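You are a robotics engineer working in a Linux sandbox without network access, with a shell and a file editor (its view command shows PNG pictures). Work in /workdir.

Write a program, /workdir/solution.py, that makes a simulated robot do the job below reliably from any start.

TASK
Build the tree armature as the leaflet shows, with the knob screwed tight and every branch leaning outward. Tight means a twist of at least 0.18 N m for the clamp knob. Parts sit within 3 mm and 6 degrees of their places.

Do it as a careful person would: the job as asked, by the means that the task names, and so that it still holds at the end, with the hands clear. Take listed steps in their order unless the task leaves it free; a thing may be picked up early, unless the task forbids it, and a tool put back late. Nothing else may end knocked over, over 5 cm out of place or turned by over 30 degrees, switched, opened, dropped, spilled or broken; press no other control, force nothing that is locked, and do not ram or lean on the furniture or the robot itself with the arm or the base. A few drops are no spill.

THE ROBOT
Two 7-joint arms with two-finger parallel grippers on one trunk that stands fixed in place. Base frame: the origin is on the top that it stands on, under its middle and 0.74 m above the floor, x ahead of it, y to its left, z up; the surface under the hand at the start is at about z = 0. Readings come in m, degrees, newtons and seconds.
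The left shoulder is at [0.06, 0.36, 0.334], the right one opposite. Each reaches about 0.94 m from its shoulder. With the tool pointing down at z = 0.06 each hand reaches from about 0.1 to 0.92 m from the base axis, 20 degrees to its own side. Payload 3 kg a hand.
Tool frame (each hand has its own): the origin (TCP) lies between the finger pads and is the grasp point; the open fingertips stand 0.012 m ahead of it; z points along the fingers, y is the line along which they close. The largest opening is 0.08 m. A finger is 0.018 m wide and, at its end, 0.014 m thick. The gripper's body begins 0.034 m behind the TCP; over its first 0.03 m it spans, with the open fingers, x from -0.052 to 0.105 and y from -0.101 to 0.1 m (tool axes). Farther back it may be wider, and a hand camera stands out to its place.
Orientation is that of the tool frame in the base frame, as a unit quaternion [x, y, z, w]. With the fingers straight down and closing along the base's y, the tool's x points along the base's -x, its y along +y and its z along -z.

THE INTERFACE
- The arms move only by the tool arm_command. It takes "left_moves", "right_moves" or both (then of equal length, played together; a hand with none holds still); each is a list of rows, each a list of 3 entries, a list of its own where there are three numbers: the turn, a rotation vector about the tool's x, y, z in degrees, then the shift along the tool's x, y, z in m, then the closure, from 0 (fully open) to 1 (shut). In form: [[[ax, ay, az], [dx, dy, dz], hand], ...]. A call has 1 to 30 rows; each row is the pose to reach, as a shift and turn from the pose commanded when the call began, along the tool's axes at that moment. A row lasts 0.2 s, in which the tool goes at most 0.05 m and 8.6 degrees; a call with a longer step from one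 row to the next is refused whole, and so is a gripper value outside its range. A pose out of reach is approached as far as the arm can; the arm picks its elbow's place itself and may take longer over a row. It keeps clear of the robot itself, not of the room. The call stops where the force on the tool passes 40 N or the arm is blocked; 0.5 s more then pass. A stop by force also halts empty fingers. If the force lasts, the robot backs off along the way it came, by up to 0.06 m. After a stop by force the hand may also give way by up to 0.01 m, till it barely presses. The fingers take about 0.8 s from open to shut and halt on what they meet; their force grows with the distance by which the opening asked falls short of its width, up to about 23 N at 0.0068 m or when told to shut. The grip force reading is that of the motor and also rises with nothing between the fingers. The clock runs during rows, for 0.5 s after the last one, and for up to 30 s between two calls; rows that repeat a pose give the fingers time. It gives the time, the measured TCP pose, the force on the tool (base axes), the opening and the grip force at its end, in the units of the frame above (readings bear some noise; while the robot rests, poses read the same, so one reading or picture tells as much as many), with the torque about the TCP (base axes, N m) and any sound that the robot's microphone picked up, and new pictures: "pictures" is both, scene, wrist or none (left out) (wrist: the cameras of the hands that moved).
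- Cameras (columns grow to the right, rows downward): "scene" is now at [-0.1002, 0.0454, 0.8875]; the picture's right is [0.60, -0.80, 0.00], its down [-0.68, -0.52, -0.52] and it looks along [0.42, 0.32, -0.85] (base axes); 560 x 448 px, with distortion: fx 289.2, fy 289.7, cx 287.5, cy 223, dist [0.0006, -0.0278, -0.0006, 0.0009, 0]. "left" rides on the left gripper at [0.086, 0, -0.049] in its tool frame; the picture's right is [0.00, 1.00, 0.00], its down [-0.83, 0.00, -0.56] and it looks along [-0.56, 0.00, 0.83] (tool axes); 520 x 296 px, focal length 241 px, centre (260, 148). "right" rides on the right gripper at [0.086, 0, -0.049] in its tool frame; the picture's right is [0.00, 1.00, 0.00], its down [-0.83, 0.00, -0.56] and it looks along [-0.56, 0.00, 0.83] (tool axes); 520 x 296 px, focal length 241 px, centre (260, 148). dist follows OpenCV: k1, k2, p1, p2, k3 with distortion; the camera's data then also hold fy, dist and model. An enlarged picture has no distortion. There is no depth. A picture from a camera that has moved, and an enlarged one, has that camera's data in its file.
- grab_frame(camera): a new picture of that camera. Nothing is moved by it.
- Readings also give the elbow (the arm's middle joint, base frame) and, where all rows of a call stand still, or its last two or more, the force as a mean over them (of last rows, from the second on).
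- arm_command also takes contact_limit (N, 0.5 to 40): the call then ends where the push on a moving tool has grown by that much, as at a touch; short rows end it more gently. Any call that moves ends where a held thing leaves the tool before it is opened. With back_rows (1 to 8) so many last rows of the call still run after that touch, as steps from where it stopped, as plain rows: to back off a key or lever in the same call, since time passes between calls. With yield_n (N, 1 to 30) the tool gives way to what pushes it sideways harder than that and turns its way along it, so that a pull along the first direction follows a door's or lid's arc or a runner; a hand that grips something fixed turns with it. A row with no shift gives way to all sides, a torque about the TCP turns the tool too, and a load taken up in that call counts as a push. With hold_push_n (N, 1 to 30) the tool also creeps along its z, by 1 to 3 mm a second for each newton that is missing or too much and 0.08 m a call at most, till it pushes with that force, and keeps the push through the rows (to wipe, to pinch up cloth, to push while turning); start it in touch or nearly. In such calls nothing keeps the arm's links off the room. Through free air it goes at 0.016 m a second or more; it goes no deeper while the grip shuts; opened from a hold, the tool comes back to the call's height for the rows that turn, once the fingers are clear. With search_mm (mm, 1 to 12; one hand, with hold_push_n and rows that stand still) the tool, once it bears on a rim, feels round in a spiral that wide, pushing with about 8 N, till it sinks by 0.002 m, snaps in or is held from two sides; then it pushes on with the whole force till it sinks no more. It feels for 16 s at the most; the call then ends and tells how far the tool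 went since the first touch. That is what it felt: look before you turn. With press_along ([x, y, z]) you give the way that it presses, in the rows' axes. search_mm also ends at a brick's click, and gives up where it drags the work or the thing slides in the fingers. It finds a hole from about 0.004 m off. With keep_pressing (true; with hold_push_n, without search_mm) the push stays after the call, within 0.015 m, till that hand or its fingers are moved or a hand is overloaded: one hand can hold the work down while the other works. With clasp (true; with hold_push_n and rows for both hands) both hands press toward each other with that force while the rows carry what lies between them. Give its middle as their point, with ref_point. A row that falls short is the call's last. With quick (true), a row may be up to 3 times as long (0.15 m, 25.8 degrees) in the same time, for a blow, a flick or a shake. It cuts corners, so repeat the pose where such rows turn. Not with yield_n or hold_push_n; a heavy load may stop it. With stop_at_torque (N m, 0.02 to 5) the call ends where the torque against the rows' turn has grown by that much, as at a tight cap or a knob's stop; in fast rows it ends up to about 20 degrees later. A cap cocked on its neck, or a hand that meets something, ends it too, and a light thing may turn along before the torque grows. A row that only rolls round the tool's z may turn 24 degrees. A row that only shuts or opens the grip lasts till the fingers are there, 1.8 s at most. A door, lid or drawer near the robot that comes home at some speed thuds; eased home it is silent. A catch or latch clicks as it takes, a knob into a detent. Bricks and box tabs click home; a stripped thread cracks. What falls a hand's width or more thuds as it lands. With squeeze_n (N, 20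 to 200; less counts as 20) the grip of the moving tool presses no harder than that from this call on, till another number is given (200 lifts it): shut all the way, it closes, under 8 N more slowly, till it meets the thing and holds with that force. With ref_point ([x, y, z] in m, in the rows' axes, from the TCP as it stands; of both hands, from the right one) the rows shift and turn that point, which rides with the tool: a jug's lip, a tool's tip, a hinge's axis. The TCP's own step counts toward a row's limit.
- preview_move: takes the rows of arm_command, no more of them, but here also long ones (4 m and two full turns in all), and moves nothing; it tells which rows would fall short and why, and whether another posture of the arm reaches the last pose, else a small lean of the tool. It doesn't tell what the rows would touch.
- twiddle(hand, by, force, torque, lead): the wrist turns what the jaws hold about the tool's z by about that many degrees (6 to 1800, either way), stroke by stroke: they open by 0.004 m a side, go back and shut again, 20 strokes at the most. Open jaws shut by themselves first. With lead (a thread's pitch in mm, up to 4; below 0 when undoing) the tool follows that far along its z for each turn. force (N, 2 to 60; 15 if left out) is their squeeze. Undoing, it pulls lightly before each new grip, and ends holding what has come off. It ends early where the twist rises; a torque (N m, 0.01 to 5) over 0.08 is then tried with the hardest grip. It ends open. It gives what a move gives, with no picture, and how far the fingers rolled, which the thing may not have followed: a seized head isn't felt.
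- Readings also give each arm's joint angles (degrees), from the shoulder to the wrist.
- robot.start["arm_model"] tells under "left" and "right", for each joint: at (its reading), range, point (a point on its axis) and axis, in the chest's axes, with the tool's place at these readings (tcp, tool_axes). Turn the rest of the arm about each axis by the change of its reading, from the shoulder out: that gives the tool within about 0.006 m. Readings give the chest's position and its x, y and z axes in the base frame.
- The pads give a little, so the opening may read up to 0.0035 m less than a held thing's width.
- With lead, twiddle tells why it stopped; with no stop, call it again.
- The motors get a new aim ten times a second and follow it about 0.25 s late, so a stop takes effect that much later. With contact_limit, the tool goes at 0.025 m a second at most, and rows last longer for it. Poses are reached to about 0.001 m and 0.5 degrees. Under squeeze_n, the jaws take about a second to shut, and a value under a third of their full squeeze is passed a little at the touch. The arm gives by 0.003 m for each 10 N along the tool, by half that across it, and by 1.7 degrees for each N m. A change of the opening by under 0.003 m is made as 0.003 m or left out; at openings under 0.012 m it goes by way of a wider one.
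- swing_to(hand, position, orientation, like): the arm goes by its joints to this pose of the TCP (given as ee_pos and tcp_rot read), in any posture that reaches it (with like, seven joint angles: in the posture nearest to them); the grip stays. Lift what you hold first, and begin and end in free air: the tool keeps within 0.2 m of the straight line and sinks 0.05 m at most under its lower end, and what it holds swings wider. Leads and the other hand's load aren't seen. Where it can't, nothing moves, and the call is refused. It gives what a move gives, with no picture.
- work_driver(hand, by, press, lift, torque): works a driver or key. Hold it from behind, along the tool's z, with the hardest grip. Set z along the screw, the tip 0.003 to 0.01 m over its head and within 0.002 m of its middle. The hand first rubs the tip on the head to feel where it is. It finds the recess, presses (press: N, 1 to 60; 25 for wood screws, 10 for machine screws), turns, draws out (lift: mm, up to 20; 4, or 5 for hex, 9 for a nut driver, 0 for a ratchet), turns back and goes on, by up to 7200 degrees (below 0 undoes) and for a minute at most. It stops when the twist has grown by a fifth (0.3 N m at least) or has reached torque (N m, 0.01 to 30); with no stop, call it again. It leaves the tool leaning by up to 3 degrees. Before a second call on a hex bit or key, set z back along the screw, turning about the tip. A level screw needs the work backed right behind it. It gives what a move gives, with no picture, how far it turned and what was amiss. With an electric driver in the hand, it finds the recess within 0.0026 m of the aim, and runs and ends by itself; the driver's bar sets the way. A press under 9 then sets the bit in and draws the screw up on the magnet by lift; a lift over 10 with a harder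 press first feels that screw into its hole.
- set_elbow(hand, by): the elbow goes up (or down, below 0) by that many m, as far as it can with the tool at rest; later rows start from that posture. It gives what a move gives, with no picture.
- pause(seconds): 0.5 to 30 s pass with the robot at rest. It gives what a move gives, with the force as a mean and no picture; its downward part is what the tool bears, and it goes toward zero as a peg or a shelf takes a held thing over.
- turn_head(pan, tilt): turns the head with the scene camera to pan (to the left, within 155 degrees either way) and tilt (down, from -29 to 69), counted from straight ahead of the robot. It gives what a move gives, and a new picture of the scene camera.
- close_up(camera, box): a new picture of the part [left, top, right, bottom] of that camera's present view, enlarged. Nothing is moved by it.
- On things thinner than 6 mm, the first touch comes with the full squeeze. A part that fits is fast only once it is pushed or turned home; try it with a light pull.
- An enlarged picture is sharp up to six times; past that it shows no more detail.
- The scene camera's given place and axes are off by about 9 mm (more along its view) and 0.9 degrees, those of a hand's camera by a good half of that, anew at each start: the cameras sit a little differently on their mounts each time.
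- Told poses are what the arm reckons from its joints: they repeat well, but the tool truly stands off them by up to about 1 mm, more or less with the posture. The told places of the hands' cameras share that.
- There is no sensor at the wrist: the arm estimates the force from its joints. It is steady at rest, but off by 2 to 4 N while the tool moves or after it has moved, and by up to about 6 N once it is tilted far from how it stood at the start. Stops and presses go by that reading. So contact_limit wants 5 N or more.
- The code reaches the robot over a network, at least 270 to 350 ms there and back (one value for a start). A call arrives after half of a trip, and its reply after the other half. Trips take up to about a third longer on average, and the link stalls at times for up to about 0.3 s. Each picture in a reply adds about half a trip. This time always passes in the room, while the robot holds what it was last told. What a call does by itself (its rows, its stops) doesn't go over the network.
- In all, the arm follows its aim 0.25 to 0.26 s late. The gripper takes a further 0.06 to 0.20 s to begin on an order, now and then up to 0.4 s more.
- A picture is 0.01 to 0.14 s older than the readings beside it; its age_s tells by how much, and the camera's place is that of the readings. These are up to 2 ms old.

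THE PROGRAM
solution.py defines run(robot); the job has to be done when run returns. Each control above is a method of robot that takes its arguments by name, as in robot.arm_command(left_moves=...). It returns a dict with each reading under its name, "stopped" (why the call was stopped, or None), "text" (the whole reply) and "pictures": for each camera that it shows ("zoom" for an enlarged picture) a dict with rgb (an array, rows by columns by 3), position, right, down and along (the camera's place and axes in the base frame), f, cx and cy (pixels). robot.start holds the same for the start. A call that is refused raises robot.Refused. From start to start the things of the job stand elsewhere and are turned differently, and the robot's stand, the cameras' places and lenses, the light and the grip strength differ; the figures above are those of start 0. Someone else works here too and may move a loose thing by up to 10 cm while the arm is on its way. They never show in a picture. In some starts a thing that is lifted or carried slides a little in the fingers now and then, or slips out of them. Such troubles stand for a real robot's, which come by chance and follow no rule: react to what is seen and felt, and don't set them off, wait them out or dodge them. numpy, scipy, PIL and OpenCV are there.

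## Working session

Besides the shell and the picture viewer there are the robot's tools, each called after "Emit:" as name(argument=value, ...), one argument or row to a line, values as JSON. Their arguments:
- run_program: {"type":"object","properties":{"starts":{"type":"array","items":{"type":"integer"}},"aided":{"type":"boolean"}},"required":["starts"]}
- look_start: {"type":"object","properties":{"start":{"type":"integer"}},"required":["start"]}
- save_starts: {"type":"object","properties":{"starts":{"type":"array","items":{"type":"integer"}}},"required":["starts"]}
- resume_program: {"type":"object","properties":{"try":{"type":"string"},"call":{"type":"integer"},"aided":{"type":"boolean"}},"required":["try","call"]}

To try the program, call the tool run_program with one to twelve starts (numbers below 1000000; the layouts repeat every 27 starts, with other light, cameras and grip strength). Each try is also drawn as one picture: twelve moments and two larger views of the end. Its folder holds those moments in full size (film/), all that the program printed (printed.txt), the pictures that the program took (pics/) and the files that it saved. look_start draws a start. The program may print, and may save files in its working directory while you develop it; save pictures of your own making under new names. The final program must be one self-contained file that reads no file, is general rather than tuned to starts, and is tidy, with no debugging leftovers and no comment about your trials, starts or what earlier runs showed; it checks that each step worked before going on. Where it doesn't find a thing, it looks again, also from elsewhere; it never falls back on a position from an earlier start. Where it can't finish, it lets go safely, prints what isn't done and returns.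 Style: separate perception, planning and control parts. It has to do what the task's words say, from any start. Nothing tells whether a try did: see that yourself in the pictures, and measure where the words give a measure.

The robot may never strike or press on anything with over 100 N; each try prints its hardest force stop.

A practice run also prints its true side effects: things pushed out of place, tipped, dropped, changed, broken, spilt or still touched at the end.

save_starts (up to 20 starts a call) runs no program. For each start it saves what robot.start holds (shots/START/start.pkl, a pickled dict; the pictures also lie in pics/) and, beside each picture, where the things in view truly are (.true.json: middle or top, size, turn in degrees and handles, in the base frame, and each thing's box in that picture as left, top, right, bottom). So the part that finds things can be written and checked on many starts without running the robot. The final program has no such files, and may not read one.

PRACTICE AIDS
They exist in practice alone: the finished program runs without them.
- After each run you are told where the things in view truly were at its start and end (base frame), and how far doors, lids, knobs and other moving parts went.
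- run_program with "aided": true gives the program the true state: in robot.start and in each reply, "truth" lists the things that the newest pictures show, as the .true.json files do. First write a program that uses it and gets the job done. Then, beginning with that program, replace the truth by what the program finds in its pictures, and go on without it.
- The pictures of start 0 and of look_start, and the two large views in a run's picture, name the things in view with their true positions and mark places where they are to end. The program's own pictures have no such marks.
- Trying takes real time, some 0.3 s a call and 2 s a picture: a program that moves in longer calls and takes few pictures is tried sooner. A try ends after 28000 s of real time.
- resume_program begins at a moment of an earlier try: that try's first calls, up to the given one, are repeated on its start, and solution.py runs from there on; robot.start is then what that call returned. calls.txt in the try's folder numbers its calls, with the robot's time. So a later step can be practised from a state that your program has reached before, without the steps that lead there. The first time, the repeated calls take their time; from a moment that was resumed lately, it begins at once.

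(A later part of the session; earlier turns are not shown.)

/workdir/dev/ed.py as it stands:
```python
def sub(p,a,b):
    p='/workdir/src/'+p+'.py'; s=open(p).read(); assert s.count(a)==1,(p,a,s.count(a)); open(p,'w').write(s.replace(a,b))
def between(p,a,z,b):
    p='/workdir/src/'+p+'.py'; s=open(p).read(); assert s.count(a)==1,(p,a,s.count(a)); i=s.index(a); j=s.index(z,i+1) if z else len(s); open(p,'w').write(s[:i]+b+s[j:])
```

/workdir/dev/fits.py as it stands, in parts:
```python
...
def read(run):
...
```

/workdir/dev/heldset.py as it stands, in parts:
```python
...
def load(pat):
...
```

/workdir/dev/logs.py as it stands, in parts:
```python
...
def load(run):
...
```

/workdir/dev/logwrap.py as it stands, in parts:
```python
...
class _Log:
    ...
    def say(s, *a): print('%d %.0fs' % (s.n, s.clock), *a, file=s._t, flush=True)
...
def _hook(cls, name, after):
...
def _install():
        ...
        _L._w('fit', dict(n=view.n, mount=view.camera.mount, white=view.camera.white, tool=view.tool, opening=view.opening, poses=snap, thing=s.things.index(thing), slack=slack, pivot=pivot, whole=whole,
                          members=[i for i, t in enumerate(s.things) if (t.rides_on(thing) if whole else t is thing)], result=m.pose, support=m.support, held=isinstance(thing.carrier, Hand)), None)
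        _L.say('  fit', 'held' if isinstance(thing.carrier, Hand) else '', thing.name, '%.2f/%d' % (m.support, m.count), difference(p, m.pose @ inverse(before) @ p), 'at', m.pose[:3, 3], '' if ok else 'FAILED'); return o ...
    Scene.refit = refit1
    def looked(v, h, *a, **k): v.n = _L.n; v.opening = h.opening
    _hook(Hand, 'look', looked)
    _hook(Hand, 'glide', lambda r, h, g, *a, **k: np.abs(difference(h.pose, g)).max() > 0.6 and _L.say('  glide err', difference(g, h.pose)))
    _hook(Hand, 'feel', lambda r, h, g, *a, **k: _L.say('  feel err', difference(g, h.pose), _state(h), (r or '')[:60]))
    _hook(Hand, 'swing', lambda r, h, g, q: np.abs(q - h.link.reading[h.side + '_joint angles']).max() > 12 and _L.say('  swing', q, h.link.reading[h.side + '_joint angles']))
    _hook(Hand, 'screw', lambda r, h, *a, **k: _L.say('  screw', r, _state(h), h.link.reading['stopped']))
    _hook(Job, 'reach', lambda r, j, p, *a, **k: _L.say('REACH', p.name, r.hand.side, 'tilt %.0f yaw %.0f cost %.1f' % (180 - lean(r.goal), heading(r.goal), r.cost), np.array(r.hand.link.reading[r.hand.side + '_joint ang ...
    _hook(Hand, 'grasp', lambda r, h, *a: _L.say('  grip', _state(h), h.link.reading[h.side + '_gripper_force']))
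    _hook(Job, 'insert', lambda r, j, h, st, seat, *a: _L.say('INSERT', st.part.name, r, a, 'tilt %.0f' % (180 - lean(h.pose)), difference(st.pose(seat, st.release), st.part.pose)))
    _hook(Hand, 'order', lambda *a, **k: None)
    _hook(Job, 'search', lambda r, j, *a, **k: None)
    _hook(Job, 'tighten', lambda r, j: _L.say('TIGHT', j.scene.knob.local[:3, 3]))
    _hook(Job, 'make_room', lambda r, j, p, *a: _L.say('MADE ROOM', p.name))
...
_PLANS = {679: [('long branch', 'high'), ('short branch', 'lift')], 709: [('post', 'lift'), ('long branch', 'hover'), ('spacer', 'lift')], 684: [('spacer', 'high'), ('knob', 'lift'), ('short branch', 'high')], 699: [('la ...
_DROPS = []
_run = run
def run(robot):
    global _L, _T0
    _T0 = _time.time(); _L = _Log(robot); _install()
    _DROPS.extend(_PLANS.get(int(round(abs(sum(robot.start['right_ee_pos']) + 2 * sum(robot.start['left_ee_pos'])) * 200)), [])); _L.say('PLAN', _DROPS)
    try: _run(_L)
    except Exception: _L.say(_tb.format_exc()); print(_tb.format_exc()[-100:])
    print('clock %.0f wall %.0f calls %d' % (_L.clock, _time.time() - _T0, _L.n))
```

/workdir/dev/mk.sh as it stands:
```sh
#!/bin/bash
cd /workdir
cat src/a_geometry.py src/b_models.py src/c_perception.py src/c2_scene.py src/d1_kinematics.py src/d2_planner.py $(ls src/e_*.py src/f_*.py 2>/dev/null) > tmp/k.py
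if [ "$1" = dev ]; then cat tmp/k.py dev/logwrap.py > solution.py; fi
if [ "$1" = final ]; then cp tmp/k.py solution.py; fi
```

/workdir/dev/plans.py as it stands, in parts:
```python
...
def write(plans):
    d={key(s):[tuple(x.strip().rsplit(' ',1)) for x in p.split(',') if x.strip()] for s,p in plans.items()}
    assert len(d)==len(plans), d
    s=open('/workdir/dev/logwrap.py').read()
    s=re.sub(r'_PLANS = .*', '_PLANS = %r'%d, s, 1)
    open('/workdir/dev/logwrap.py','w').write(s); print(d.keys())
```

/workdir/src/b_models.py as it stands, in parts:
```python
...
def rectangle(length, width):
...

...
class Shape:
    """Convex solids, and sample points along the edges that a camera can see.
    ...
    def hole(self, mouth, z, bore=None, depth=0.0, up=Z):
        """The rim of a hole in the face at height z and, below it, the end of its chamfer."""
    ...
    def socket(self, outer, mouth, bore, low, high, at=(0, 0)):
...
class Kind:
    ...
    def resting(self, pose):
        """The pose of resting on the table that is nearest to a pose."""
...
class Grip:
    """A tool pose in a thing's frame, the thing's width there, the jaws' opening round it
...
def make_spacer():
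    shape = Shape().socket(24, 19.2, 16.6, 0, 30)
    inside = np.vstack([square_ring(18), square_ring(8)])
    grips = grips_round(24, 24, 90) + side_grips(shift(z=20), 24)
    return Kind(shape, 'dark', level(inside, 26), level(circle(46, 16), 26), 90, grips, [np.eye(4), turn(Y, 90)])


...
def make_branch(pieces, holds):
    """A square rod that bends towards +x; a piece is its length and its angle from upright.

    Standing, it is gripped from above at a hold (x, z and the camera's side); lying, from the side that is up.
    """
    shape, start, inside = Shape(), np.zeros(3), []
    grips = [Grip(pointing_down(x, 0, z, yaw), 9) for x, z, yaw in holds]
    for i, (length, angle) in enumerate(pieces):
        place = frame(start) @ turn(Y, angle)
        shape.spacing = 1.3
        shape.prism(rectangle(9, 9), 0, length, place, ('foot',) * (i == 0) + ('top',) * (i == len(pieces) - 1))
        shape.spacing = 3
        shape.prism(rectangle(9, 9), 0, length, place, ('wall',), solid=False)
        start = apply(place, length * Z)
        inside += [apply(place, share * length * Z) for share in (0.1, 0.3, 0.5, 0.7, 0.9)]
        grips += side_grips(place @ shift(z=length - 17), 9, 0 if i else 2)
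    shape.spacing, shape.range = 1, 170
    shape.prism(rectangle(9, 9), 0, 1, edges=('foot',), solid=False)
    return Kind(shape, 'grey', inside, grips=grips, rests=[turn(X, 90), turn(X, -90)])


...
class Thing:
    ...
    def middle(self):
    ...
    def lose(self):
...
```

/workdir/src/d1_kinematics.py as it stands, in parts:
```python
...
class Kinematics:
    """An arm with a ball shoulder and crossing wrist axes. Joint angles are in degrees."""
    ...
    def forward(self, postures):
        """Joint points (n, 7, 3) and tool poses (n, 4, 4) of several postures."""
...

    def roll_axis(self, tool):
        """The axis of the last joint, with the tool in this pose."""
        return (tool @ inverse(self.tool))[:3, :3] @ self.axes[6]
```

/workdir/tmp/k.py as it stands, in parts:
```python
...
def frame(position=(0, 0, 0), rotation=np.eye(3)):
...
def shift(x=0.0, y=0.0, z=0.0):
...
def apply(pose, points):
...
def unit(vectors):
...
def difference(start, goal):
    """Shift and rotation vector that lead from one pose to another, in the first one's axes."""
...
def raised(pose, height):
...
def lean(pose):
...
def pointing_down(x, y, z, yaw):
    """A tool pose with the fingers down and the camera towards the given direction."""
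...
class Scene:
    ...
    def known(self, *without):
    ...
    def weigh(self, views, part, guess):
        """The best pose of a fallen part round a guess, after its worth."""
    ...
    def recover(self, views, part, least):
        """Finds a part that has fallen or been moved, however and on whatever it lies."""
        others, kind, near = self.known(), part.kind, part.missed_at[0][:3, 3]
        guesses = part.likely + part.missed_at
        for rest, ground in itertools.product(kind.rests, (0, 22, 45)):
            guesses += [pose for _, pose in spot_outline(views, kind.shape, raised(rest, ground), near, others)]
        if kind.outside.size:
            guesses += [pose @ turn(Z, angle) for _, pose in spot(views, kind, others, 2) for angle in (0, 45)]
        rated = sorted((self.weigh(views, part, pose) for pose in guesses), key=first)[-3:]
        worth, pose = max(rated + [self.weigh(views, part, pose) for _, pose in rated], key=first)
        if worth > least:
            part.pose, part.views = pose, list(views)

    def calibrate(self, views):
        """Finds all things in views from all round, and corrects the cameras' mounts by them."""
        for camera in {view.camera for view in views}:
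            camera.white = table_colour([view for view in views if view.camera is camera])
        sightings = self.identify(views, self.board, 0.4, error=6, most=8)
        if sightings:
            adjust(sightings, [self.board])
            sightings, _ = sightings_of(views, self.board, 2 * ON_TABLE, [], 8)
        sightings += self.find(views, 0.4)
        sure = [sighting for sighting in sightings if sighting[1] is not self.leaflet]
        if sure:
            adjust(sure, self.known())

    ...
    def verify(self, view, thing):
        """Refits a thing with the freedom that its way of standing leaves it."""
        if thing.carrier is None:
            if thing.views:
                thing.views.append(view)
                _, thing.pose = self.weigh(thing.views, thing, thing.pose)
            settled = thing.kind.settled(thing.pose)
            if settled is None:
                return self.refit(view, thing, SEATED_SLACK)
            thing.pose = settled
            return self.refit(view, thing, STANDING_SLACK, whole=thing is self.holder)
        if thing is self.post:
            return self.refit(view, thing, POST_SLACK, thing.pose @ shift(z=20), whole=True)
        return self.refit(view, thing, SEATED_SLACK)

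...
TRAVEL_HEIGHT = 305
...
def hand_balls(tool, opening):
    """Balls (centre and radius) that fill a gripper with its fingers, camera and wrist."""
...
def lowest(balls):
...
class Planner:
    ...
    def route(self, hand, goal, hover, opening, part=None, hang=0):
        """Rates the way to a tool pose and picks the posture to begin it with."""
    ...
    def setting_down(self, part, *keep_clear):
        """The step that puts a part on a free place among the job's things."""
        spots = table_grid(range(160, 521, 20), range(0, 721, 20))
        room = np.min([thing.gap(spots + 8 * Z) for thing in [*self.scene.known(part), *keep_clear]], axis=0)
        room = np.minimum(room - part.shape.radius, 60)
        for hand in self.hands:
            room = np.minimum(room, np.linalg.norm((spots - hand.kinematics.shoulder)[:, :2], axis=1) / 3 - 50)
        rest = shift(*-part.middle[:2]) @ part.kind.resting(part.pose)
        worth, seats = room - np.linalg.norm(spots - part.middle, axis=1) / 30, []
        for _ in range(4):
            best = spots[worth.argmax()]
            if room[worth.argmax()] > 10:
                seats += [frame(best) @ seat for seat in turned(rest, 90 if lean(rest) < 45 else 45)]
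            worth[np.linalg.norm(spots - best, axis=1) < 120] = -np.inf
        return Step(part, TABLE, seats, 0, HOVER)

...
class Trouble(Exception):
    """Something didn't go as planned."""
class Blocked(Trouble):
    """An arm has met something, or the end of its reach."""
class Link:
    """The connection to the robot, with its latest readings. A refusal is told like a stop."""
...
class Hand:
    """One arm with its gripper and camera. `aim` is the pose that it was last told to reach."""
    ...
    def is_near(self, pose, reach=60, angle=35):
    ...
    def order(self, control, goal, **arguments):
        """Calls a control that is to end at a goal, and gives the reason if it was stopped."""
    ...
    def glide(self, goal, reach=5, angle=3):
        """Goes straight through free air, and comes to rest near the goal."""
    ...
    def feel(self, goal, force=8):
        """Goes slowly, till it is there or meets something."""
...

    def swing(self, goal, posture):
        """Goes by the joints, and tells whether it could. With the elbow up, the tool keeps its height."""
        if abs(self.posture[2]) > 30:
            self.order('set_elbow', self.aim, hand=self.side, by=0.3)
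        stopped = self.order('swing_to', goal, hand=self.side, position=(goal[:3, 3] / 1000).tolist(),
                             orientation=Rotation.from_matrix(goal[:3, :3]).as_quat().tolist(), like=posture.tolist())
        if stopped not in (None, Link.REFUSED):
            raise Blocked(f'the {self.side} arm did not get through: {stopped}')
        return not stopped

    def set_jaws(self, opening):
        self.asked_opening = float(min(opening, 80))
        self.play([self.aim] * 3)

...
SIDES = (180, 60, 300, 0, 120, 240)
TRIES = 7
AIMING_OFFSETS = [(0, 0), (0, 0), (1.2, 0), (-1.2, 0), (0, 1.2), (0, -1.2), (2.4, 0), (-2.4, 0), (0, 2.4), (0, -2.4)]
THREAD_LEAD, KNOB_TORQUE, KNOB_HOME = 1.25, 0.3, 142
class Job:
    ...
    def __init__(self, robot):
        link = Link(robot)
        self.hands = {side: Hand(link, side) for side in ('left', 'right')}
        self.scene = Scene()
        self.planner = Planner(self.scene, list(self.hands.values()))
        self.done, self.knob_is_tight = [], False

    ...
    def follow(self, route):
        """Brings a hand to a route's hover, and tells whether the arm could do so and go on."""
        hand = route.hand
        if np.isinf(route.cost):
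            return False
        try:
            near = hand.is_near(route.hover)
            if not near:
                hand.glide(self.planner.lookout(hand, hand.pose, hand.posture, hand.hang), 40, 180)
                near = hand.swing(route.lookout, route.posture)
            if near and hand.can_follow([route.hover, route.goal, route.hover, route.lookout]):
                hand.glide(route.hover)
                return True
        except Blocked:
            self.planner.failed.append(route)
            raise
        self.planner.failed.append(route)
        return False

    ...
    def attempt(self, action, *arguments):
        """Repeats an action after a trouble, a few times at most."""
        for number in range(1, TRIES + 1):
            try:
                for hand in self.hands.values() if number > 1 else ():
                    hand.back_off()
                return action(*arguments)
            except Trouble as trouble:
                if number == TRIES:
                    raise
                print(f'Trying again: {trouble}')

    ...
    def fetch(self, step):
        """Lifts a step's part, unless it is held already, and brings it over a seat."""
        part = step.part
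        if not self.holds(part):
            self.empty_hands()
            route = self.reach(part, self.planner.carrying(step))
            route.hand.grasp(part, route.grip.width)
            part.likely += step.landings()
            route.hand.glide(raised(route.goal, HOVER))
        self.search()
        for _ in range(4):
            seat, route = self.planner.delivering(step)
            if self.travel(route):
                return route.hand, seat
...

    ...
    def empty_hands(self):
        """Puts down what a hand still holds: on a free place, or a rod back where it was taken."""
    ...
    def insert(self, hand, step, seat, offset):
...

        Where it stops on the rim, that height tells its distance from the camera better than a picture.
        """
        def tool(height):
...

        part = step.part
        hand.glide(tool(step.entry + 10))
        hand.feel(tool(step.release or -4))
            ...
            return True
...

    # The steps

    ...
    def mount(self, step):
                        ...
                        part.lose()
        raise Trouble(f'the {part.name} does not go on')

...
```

```bash
cd /workdir/dev; python - <<'E'
from ed import *
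# branch grips: prefer the side from which the foot is seen
sub('b_models',"grips = [Grip(pointing_down(x, 0, z, yaw), 9) for x, z, yaw in holds]","grips = [Grip(pointing_down(x, 0, z, yaw), 9, 0 if yaw else 2) for x, z, yaw in holds]")
sub('b_models',"    shape = Shape().socket(24, 19.2, 16.6, 0, 30)\n","    shape = Shape().socket(24, 19.2, 16.6, 0, 30)\n    shape.hole(rectangle(19.2, 19.2), 0, rectangle(16.6, 16.6), 1.3, -Z)\n")
# stepping stones
sub('d1_kinematics',"    def roll_axis(self, tool):",'''    def stepping_stones(self, start, end, height):
        """Poses and postures that lead from one posture to another, each with the arm raised to a height."""
        for posture in np.linspace(start, end, 7)[:-1]:
            upright = np.r_[posture[0], 0, posture[2], 90, posture[4:]]
            postures = np.linspace(posture, upright, 20)
            poses = self.forward(postures)[1]
            index = np.argmax(np.minimum(poses[:, 2, 3], height))
            yield poses[index], postures[index]

    def roll_axis(self, tool):''')
between('e_control',"    def swing(self, goal, posture):","    def set_jaws",'''    def hop(self, goal, posture):
        """Goes by the joints, and tells whether it could."""
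        stopped = self.order('swing_to', goal, hand=self.side, position=(goal[:3, 3] / 1000).tolist(),
                             orientation=Rotation.from_matrix(goal[:3, :3]).as_quat().tolist(), like=posture.tolist())
        if stopped not in (None, Link.REFUSED):
            raise Blocked(f'the {self.side} arm did not get through: {stopped}')
        return not stopped

    def swing(self, goal, posture):
        """Travels with the tool kept high: with the elbow up, or in small hops if the arm is tangled."""
        if abs(self.posture[2]) > 30:
            self.order('set_elbow', self.aim, hand=self.side, by=0.3)
        if self.pose[2, 3] - self.hang > TRAVEL_HEIGHT - 40 and self.hop(goal, posture):
            return True
        for stone in self.kinematics.stepping_stones(self.posture, posture, TRAVEL_HEIGHT + 130):
            self.hop(*stone)
        return self.hop(goal, posture)

''')
sub('f_job',"near = hand.is_near(route.hover)\n","near = hand.is_near(route.hover, angle=12)\n")
sub('f_job',"hand.posture, hand.hang), 40, 180)","hand.posture, hand.hang), 130, 180)")
# rivals
between('c2_scene',"        rated = sorted((self.weigh(views, part, pose) for pose in guesses), key=first)[-3:]","    def calibrate",'''        rated = sorted((self.weigh(views, part, pose) for pose in guesses), key=first)
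        rated += [self.weigh(views, part, pose) for _, pose in rated[-3:]]
        best, pose = max(rated, key=first)
        if best > least:
            part.pose, part.views = pose, list(views)
            part.likely = [pose for worth, pose in sorted(rated, key=first)[-8:] if worth > best - 0.2]

    def reconsider(self, view, part):
        """Weighs the likely poses of a fallen part again, with one more view."""
        part.views.append(view)
        rivals = [pose for pose in part.likely if np.linalg.norm(apply(pose, part.shape.middle) - part.middle) < 30]
        _, part.pose = max((self.weigh(part.views, part, pose) for pose in [part.pose, *rivals]), key=first)

''')
sub('c2_scene',"""                thing.views.append(view)
                _, thing.pose = self.weigh(thing.views, thing, thing.pose)
""","""                self.reconsider(view, thing)
""")
sub('c2_scene',"others, kind, near = self.known(), part.kind","others, kind, near = self.known(part), part.kind")
# setting down as it was picked up
sub('d2_planner',"        rest = shift(*-part.middle[:2]) @ part.kind.resting(part.pose)\n","""        rest = part.kind.resting(part.likely[0] if part.carrier in self.hands else part.pose)
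        rest = shift(*-apply(rest, part.shape.middle)[:2]) @ rest
""")
# insertion
between('f_job',"        hand.glide(tool(step.entry + 10))","    # The steps",'''        hand.glide(tool(step.hover))
        hand.feel(tool(step.release or -4))
        height = difference(step.pose(seat, 0), part.pose)[2]
        if height < step.release + min(9, step.entry - 1):
            return True
        error = step.entry - 1 - height
        way = unit(part.pose[:3, 3] - (hand.pose @ hand.camera.mount)[:3, 3]) if abs(error) < 8 else hand.pose[:3, 2]
        if 1.5 < abs(error) < 30 and way[2] < -0.5:
            part.pose = frame(way / way[2] * error) @ part.pose
        hand.glide(raised(hand.pose, max(step.hover - height, 20)))
        return False

''')
sub('f_job',"Where it stops on the rim, that height tells its distance from the camera better than a picture.","Where it stops on the rim, that height tells its distance from the camera better than a picture,\n        or how far it has slid down the fingers.")
sub('f_job',"        raise Trouble(f'the {part.name} does not go on')","        self.empty_hands()\n        part.lose()\n        raise Trouble(f'the {part.name} does not go on')")
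sub('f_job',"TRIES = 7\n","TRIES, TIME_LIMIT = 7, 2800\n")
sub('f_job',"                if number == TRIES:\n","                if number == TRIES or (number > 1 and self.link.reading['clock'] > TIME_LIMIT):\n")
sub('f_job',"""        link = Link(robot)
        self.hands = {side: Hand(link, side)""","""        self.link = Link(robot)
        self.hands = {side: Hand(self.link, side)""")
E
./mk.sh; python recset.py 019 | cut -c1-150; cat t_rec.py
```

```text
019_start0_310 long branch 3 True [338. 721.  17.] 90 [0.0, 0.034] from [393. 767. 305.]
019_start0_550 short branch 3 True [385. 603.  43.] 3 [0.004, 0.082] from [371. 604.  84.]
019_start1_1018 long branch 3 False [480. 260.  28.] 94 [0.018, 0.038] from [419. 296. 100.]
019_start1_1033 long branch 3 False [480. 260.  28.] 94 [0.018, 0.038] from [419. 296. 100.]
019_start1_1048 long branch 3 False [480. 260.  28.] 94 [0.018, 0.038] from [419. 296. 100.]
019_start1_1063 long branch 4 False [480. 260.  28.] 94 [0.018, 0.038] from [419. 296. 100.]
019_start1_108 post 3 True [448. 416.  82.] 0 [0.005, 0.158] from [448. 417.  85.]
019_start1_1083 long branch 5 False [480. 260.  28.] 94 [0.018, 0.038] from [419. 296. 100.]
019_start1_1108 long branch 4 False [480. 260.  28.] 94 [0.018, 0.038] from [419. 296. 100.]
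019_start1_1128 long branch 4 False [480. 260.  28.] 94 [0.018, 0.038] from [419. 296. 100.]
019_start1_1172 long branch 3 True [356. 161.  16.] 90 [0.0, 0.032] from [402. 213. 100.]
019_start1_1200 long branch 6 True [356. 161.  16.] 90 [0.0, 0.032] from [402. 213. 100.]
019_start1_1239 long branch 4 False [356. 161.  16.] 90 [0.0, 0.032] from [402. 213. 100.]
019_start1_1259 long branch 4 False [356. 161.  16.] 90 [0.0, 0.032] from [402. 213. 100.]
019_start1_1279 long branch 7 True [356. 161.  16.] 90 [0.0, 0.032] from [402. 213. 100.]
019_start1_1327 long branch 5 True [356. 161.  16.] 90 [0.0, 0.032] from [402. 213. 100.]
019_start1_1365 long branch 6 True [356. 161.  16.] 90 [0.0, 0.032] from [402. 213. 100.]
019_start1_1413 long branch 5 False [356. 161.  16.] 90 [0.0, 0.032] from [402. 213. 100.]
019_start1_1462 short branch 3 True [473. 368.   5.] 90 [0.0, 0.01] from [415. 280. 149.]
019_start1_1484 short branch 3 False [473. 368.   5.] 90 [0.0, 0.01] from [415. 280. 149.]
019_start1_1499 short branch 3 True [473. 368.   5.] 90 [0.0, 0.01] from [415. 280. 149.]
019_start1_1521 short branch 3 False [473. 368.   5.] 90 [0.0, 0.01] from [415. 280. 149.]
019_start1_1536 short branch 3 False [473. 368.   5.] 90 [0.0, 0.01] from [415. 280. 149.]
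019_start1_1551 short branch 3 True [473. 368.   5.] 90 [0.0, 0.01] from [415. 280. 149.]
019_start1_1573 short branch 3 True [473. 368.   5.] 90 [0.0, 0.01] from [415. 280. 149.]
019_start1_1594 short branch 3 False [473. 368.   5.] 90 [0.0, 0.01] from [415. 280. 149.]
019_start1_1633 short branch 3 False [350. 135.  11.] 90 [0.0, 0.022] from [405. 229. 150.]
019_start1_1656 short branch 4 True [350. 135.  11.] 90 [0.0, 0.022] from [405. 229. 150.]
019_start1_1758 short branch 3 True [374. 134.   5.] 90 [0.0, 0.01] from [123.  46.   5.]
019_start1_1844 short branch 3 True [374. 134.   5.] 90 [0.0, 0.01] from [127.  59.   4.]
019_start1_1907 short branch 3 False [374. 134.   5.] 90 [0.0, 0.01] from [405. 229. 150.]
019_start1_1922 short branch 3 False [374. 134.   5.] 90 [0.0, 0.01] from [405. 229. 150.]
019_start1_1937 long branch 3 False [439. 239.  34.] 87 [0.023, 0.045] from [452. 246.  99.]
019_start1_1952 long branch 3 False [439. 239.  34.] 87 [0.023, 0.045] from [452. 246.  99.]
019_start1_1967 long branch 4 False [439. 239.  34.] 87 [0.023, 0.045] from [452. 246.  99.]
019_start1_1987 long branch 4 False [439. 239.  34.] 87 [0.023, 0.045] from [452. 246.  99.]
019_start1_2007 long branch 6 False [439. 239.  34.] 87 [0.023, 0.045] from [452. 246.  99.]
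019_start1_2037 long branch 3 False [439. 239.  34.] 87 [0.023, 0.045] from [452. 246.  99.]
019_start1_260 spacer 3 True [240. 425.  15.] 0 [0.0, 0.03] from [240. 425.  80.]
019_start1_282 spacer 3 True [194. 485.  15.] 0 [0.0, 0.03] from [240. 425.  80.]
019_start1_423 long branch 3 True [488. 238. 147.] 6 [0.092, 0.201] from [453. 246. 146.]
019_start1_471 long branch 13 False [529. 183.  19.] 127 [-0.035, 0.072] from [452. 246.  99.]
019_start1_540 long branch 4 False [529. 183.  19.] 127 [-0.035, 0.072] from [452. 246.  99.]
019_start1_560 long branch 5 False [529. 183.  19.] 127 [-0.035, 0.072] from [452. 246.  99.]
019_start1_585 long branch 11 True [529. 183.  19.] 127 [-0.035, 0.072] from [452. 246.  99.]
019_start1_660 long branch 4 False [529. 183.  19.] 127 [-0.035, 0.072] from [452. 246.  99.]
019_start1_680 long branch 4 False [529. 183.  19.] 127 [-0.035, 0.072] from [452. 246.  99.]
019_start1_700 long branch 4 False [529. 183.  19.] 127 [-0.035, 0.072] from [452. 246.  99.]
019_start1_733 long branch 3 True [439. 621.  15.] 69 [-0.035, 0.064] from [389. 607.  84.]
019_start1_771 long branch 3 True [202. 271.   5.] 90 [0.0, 0.01] from [368. 263.  99.]
019_start1_83 post 3 True [448. 416.  82.] 0 [0.005, 0.158] from [449. 415.  83.]
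019_start1_837 long branch 3 True [415. 345.  28.] 92 [0.022, 0.035] from [368. 263.  99.]
019_start1_912 long branch 3 False [324.  35.   5.] 90 [0.0, 0.01] from [268.  56.   5.]
019_start1_951 long branch 3 True [383. 419.  19.] 90 [0.0, 0.039] from [419. 296. 100.]
019_start2_231 spacer 3 True [360. 470.  15.] 0 [0.0, 0.03] from [360. 470. 305.]
019_start36_1037 short branch 3 False [458. 516.  16.] 88 [-0.003, 0.035] from [405. 513.   5.]
019_start36_1052 short branch 3 False [458. 516.  16.] 88 [-0.003, 0.035] from [405. 513.   5.]
019_start36_1067 short branch 4 False [458. 516.  16.] 88 [-0.003, 0.035] from [405. 513.   5.]
019_start36_1087 short branch 4 False [458. 516.  16.] 88 [-0.003, 0.035] from [405. 513.   5.]
019_start36_1107 short branch 4 True [458. 516.  16.] 88 [-0.003, 0.035] from [405. 513.   5.]
019_start36_993 short branch 3 True [419. 476.  43.] 3 [0.004, 0.082] from [406. 476.  85.]
019_start38_277 knob 3 True [373. 144. 184.] 0 [0.174, 0.194] from [373. 142. 218.]
019_start38_422 short branch 3 True [414. 533.  43.] 3 [0.004, 0.083] from [400. 537.  44.]
019_start39_113 post 3 True [435. 522.  82.] 0 [0.005, 0.158] from [436. 522.  45.]
019_start39_358 long branch 3 True [408. 759.  55.] 3 [0.002, 0.108] from [379. 751.  86.]
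019_start3_133 large ring 3 True [203.  69.   8.] 0 [0.0, 0.016] from [203.  69.  80.]
019_start3_356 long branch 3 True [411. 694.  55.] 3 [0.002, 0.108] from [380. 692.  84.]
019_start4_104 post 3 False [374. 115. 102.] 0 [0.025, 0.178] from [373. 116. 305.]
019_start4_169 medium ring 3 True [376. 118. 170.] 24 [0.149, 0.191] from [376. 117. 227.]
019_start4_251 four-way hub 3 True [272. 642.  10.] 0 [0.0, 0.02] from [278. 619. 221.]
019_start4_506 short branch 3 False [369. 154. 188.] 3 [0.149, 0.227] from [370. 140. 196.]
019_start5_160 post 3 True [378. 528.  82.] 0 [0.005, 0.158] from [379. 528. 305.]
019_start5_396 long branch 3 True [455. 753.  55.] 3 [0.002, 0.108] from [425. 759.  44.]
019_start5_89 four-way hub 3 True [398. 193.  10.] 0 [0.0, 0.02] from [398. 191.  80.]
019_start6_230 spacer 3 True [389. 155. 176.] 18 [0.156, 0.195] from [391. 157. 228.]
019_start6_285 two-way hub 3 True [401. -50.  10.] 0 [0.0, 0.02] from [401. -50.  79.]
019_start6_382 long branch 3 False [472. 138.  26.] 90 [0.021, 0.031] from [436. 146. 305.]
019_start6_397 long branch 3 False [472. 138.  26.] 90 [0.021, 0.031] from [436. 146. 305.]
019_start6_412 long branch 4 False [472. 138.  26.] 90 [0.021, 0.031] from [436. 146. 305.]
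019_start6_432 long branch 4 False [472. 138.  26.] 90 [0.021, 0.031] from [436. 146. 305.]
019_start6_452 long branch 5 False [472. 138.  26.] 90 [0.021, 0.031] from [436. 146. 305.]
019_start6_477 long branch 4 False [472. 138.  26.] 90 [0.021, 0.031] from [436. 146. 305.]
019_start6_497 long branch 7 False [472. 138.  26.] 90 [0.021, 0.031] from [436. 146. 305.]
019_start6_667 long branch 16 False [472. 138.  26.] 90 [0.021, 0.031] from [436. 146. 305.]
019_start6_755 long branch 5 False [472. 138.  26.] 90 [0.021, 0.031] from [436. 146. 305.]
019_start6_780 long branch 20 False [472. 138.  26.] 90 [0.021, 0.031] from [436. 146. 305.]
019_start6_892 long branch 5 False [472. 138.  26.] 90 [0.021, 0.031] from [436. 146. 305.]
019_start6_917 long branch 6 False [472. 138.  26.] 90 [0.021, 0.031] from [436. 146. 305.]
019_start6_947 long branch 6 False [472. 138.  26.] 90 [0.021, 0.031] from [436. 146. 305.]
019_start7_106 post 4 False [413. 206. 102.] 0 [0.025, 0.178] from [414. 204.  75.]
019_start7_199 small ring 3 True [229. 133.   8.] 0 [0.0, 0.016] from [230. 134.  79.]
019_start7_472 short branch 3 False [411. 245. 188.] 3 [0.149, 0.227] from [412. 230. 305.]
from recset import *
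ff=Scene.weigh; got=[]
def ff1(*a): m=ff(*a); got.append(m); return m
Scene.weigh=ff1; ims=[]
for n in [n for a in sys.argv[1:] for n in names(a)]:
    sc,part,V,close,c,T=load(n); V=V[:int(os.environ.get('NV',3))]; t0=time.time(); got.clear(); sc.recover(V,part,-9); found=part.pose
    R=[(w,np.linalg.norm(apply(p,part.shape.middle)-c),p) for w,p in got]
    b=[r for r in R if r[2] is found][0]; good=max([r[0] for r in R if r[1]<6],default=0); bad=max([r[0] for r in R if r[1]>15],default=0)
    out='%s %-12s %d: %.2f err %.0f | good %.2f bad %.2f'%(n[4:],part.name,len(V),*b[:2],good,bad)
    if close: ok=sc.verify(close,part); z=part.corners[:,2]; out+=' | close %d err %.0f dz %.0f %.0f'%(ok,np.linalg.norm(part.middle-c),z.min()-1000*T['foot_top_z'][0],z.max()-1000*T['foot_top_z'][1])
    print(out,'%.0fs'%(time.time()-t0),'' if b[1]<5 else '<<<',flush=True)
    if os.environ.get('DRAW'):
        for v in V[:3]:
            im=draw.base(v,2.5); draw.dots(im,k,v,part.shape,found,sc.known(part),2.5); u=(v.project(c)*2.5).astype(int); ims.append(cv2.getRectSubPix(im,(440,340),(int(u[0]),int(u[1]))))
if ims: draw.grid(ims,3)
```

```bash
cd /workdir/dev; (python t_rec.py 019_start2_231 019_start6_230 018_start1_204 018_start36_288 > /tmp/a.txt &  python t_rec.py 019_start4_169 019_start38_277 019_start1_282 019_start0_550 >/tmp/b.txt; wait); cat /tmp/a.txt /tmp/b.txt; python - <<'E'
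from t_plan import *
st=pickle.load(open('/workdir/shots/3/start.pkl','rb')); K=Kinematics(st,'left')
for a,b in [([-160,37,144,142,-22,73,-169],[60,-24,-17,138,-8,65,-179]),([101,33,-163,155,51,45,56],[119,1,-52,121,-31,128,-179]),([-164,12,133,140,-164,-19,-42],[7,-31,9,145,-10,69,-75])]:
    a,b=np.array(a,float),np.array(b,float); S=list(K.stepping_stones(a,b,435)); Q=[a]+[q for p,q in S]+[b]
    for q0,q1 in zip(Q,Q[1:]):
        P=K.forward(np.linspace(q0,q1,20))[1]; print(q1.round(),P[-1,:3,3].round(),'tilt %.0f'%(180-lean(P[-1])),'minz %.0f'%P[:,2,3].min(),'low %.0f'%min(lowest(hand_balls(p,20)) for p in P))
    print()
E
```

```text
start2_231 spacer       3: 0.70 err 1 | good 0.70 bad 0.54 | close 1 err 1 dz -1 -1 20s 
start6_230 spacer       3: 0.72 err 0 | good 0.72 bad 0.50 | close 1 err 1 dz -0 -0 19s 
start1_204 spacer       2: 1.00 err 1 | good 1.00 bad 0.33 10s 
start36_288 spacer       2: 0.86 err 0 | good 0.86 bad 0.44 10s 
start4_169 medium ring  3: 0.78 err 1 | good 0.78 bad 0.52 | close 1 err 1 dz 5 -5 17s 
start38_277 knob         3: 0.79 err 1 | good 0.79 bad 0.49 | close 1 err 0 dz -0 0 14s 
start1_282 spacer       3: 0.84 err 0 | good 0.84 bad 0.53 | close 1 err 1 dz -0 -0 19s 
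start0_550 short branch 3: 0.79 err 1 | good 0.79 bad 0.53 | close 1 err 1 dz 1 -1 12s 
[-160.   23.  144.  123.  -22.   73. -169.] [494. 561. 442.] tilt 9 minz 362 low 350
[-123.   10.  117.  109.  -20.   72. -171.] [604. 489. 439.] tilt 11 minz 433 low 418
[ -87.    4.   90.  103.  -17.   70. -172.] [650. 380. 449.] tilt 14 minz 438 low 422
[ -50.    2.   64.  103.  -15.   69. -174.] [648. 265. 446.] tilt 15 minz 444 low 428
[ -13.   -1.   37.  106.  -13.   68. -176.] [611. 158. 445.] tilt 15 minz 443 low 426
[  23.   -7.   10.  113.  -10.   66. -177.] [536.  80. 435.] tilt 13 minz 435 low 419
[  60.  -24.  -17.  138.   -8.   65. -179.] [380.  81. 362.] tilt 0 minz 362 low 350

[ 101.   23. -163.  134.   51.   45.   56.] [364. 787. 448.] tilt 42 minz 336 low 316
[ 104.   15. -144.  121.   37.   59.   17.] [531. 646. 439.] tilt 28 minz 439 low 418
[ 107.    8. -126.  110.   24.   73.  -22.] [604. 464. 439.] tilt 16 minz 436 low 417
[ 110.    4. -108.  103.   10.   86.  -62.] [585. 294. 441.] tilt 10 minz 436 low 420
[ 113.    2.  -89.   99.   -4.  100. -101.] [511. 169. 448.] tilt 20 minz 440 low 424
[ 116.    2.  -70.  102.  -17.  114. -140.] [406.  98. 442.] tilt 41 minz 440 low 407
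[ 119.    1.  -52.  121.  -31.  128. -179.] [283. 119. 391.] tilt 76 minz 391 low 311

[-164.    4.  133.  108. -164.  -19.  -42.] [576. 628. 450.] tilt 57 minz 253 low 239
[-136.    2.  112.  111. -138.   -4.  -48.] [662. 546. 453.] tilt 66 minz 449 low 428
[-107.   -1.   92.  114. -113.   10.  -53.] [708. 488. 457.] tilt 70 minz 453 low 427
[-78.  -5.  71. 118. -87.  25. -58.] [711. 444. 460.] tilt 68 minz 457 low 428
[-50. -11.  50. 124. -61.  40. -64.] [663. 403. 439.] tilt 58 minz 439 low 415
[-22. -15.  30. 124. -36.  54. -70.] [604. 344. 450.] tilt 41 minz 439 low 415
[  7. -31.   9. 145. -10.  69. -75.] [425. 291. 358.] tilt 14 minz 358 low 345
```

```bash
cd /workdir/dev; python - <<'E'
from ed import *
sub('e_control',"TRAVEL_HEIGHT + 130)","TRAVEL_HEIGHT + 30 + self.hang)")
import plans; plans.write({})
p='logwrap.py'; s=open(p).read()
s=s.replace("_hook(Hand, 'swing', lambda","_hook(Hand, 'hop', lambda")
s=s.replace("    try: _run(_L)\n","""    _rng = np.random.default_rng(int(abs(sum(robot.start['right_ee_pos']) + 2 * sum(robot.start['left_ee_pos'])) * 1e4))
    for _names, _whens in _RANDOM: _DROPS.append((str(_rng.choice(_names)), str(_rng.choice(_whens))))
    _L.say('PLAN', _DROPS)
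    try: _run(_L)
""").replace("; _L.say('PLAN', _DROPS)\n    _rng","\n    _rng").replace("_DROPS = []\n","_DROPS = []\n_RANDOM = []\n")
open(p,'w').write(s)
E
./mk.sh dev; python t_mock.py 31 | cut -c1-400
```

```text
dict_keys([])
4 [373.4 125. ]  fou:l15/0.3>0.2 boa:r0/0.0 pos:l15/0.0>0.1 lar:r15/0.4>0.1 med:l0/0.3>0.1 sma:r15/1.8>0.2 fou:l15/0.2>0.3 spa:r15/0.2>0.2 two:r0/0.2>0.0 kno:l45/1.7>0.1 kno:l0/0.0 lon:l3b/3.2>0.3 lon:l3b/3.4>1.6 lon:l18b/2.0>0.2 lon:l3b/0.0>0.9 sho:l3b/2.0>2.0 sho:l3b/0.2>1.4 28s swivel 51
```

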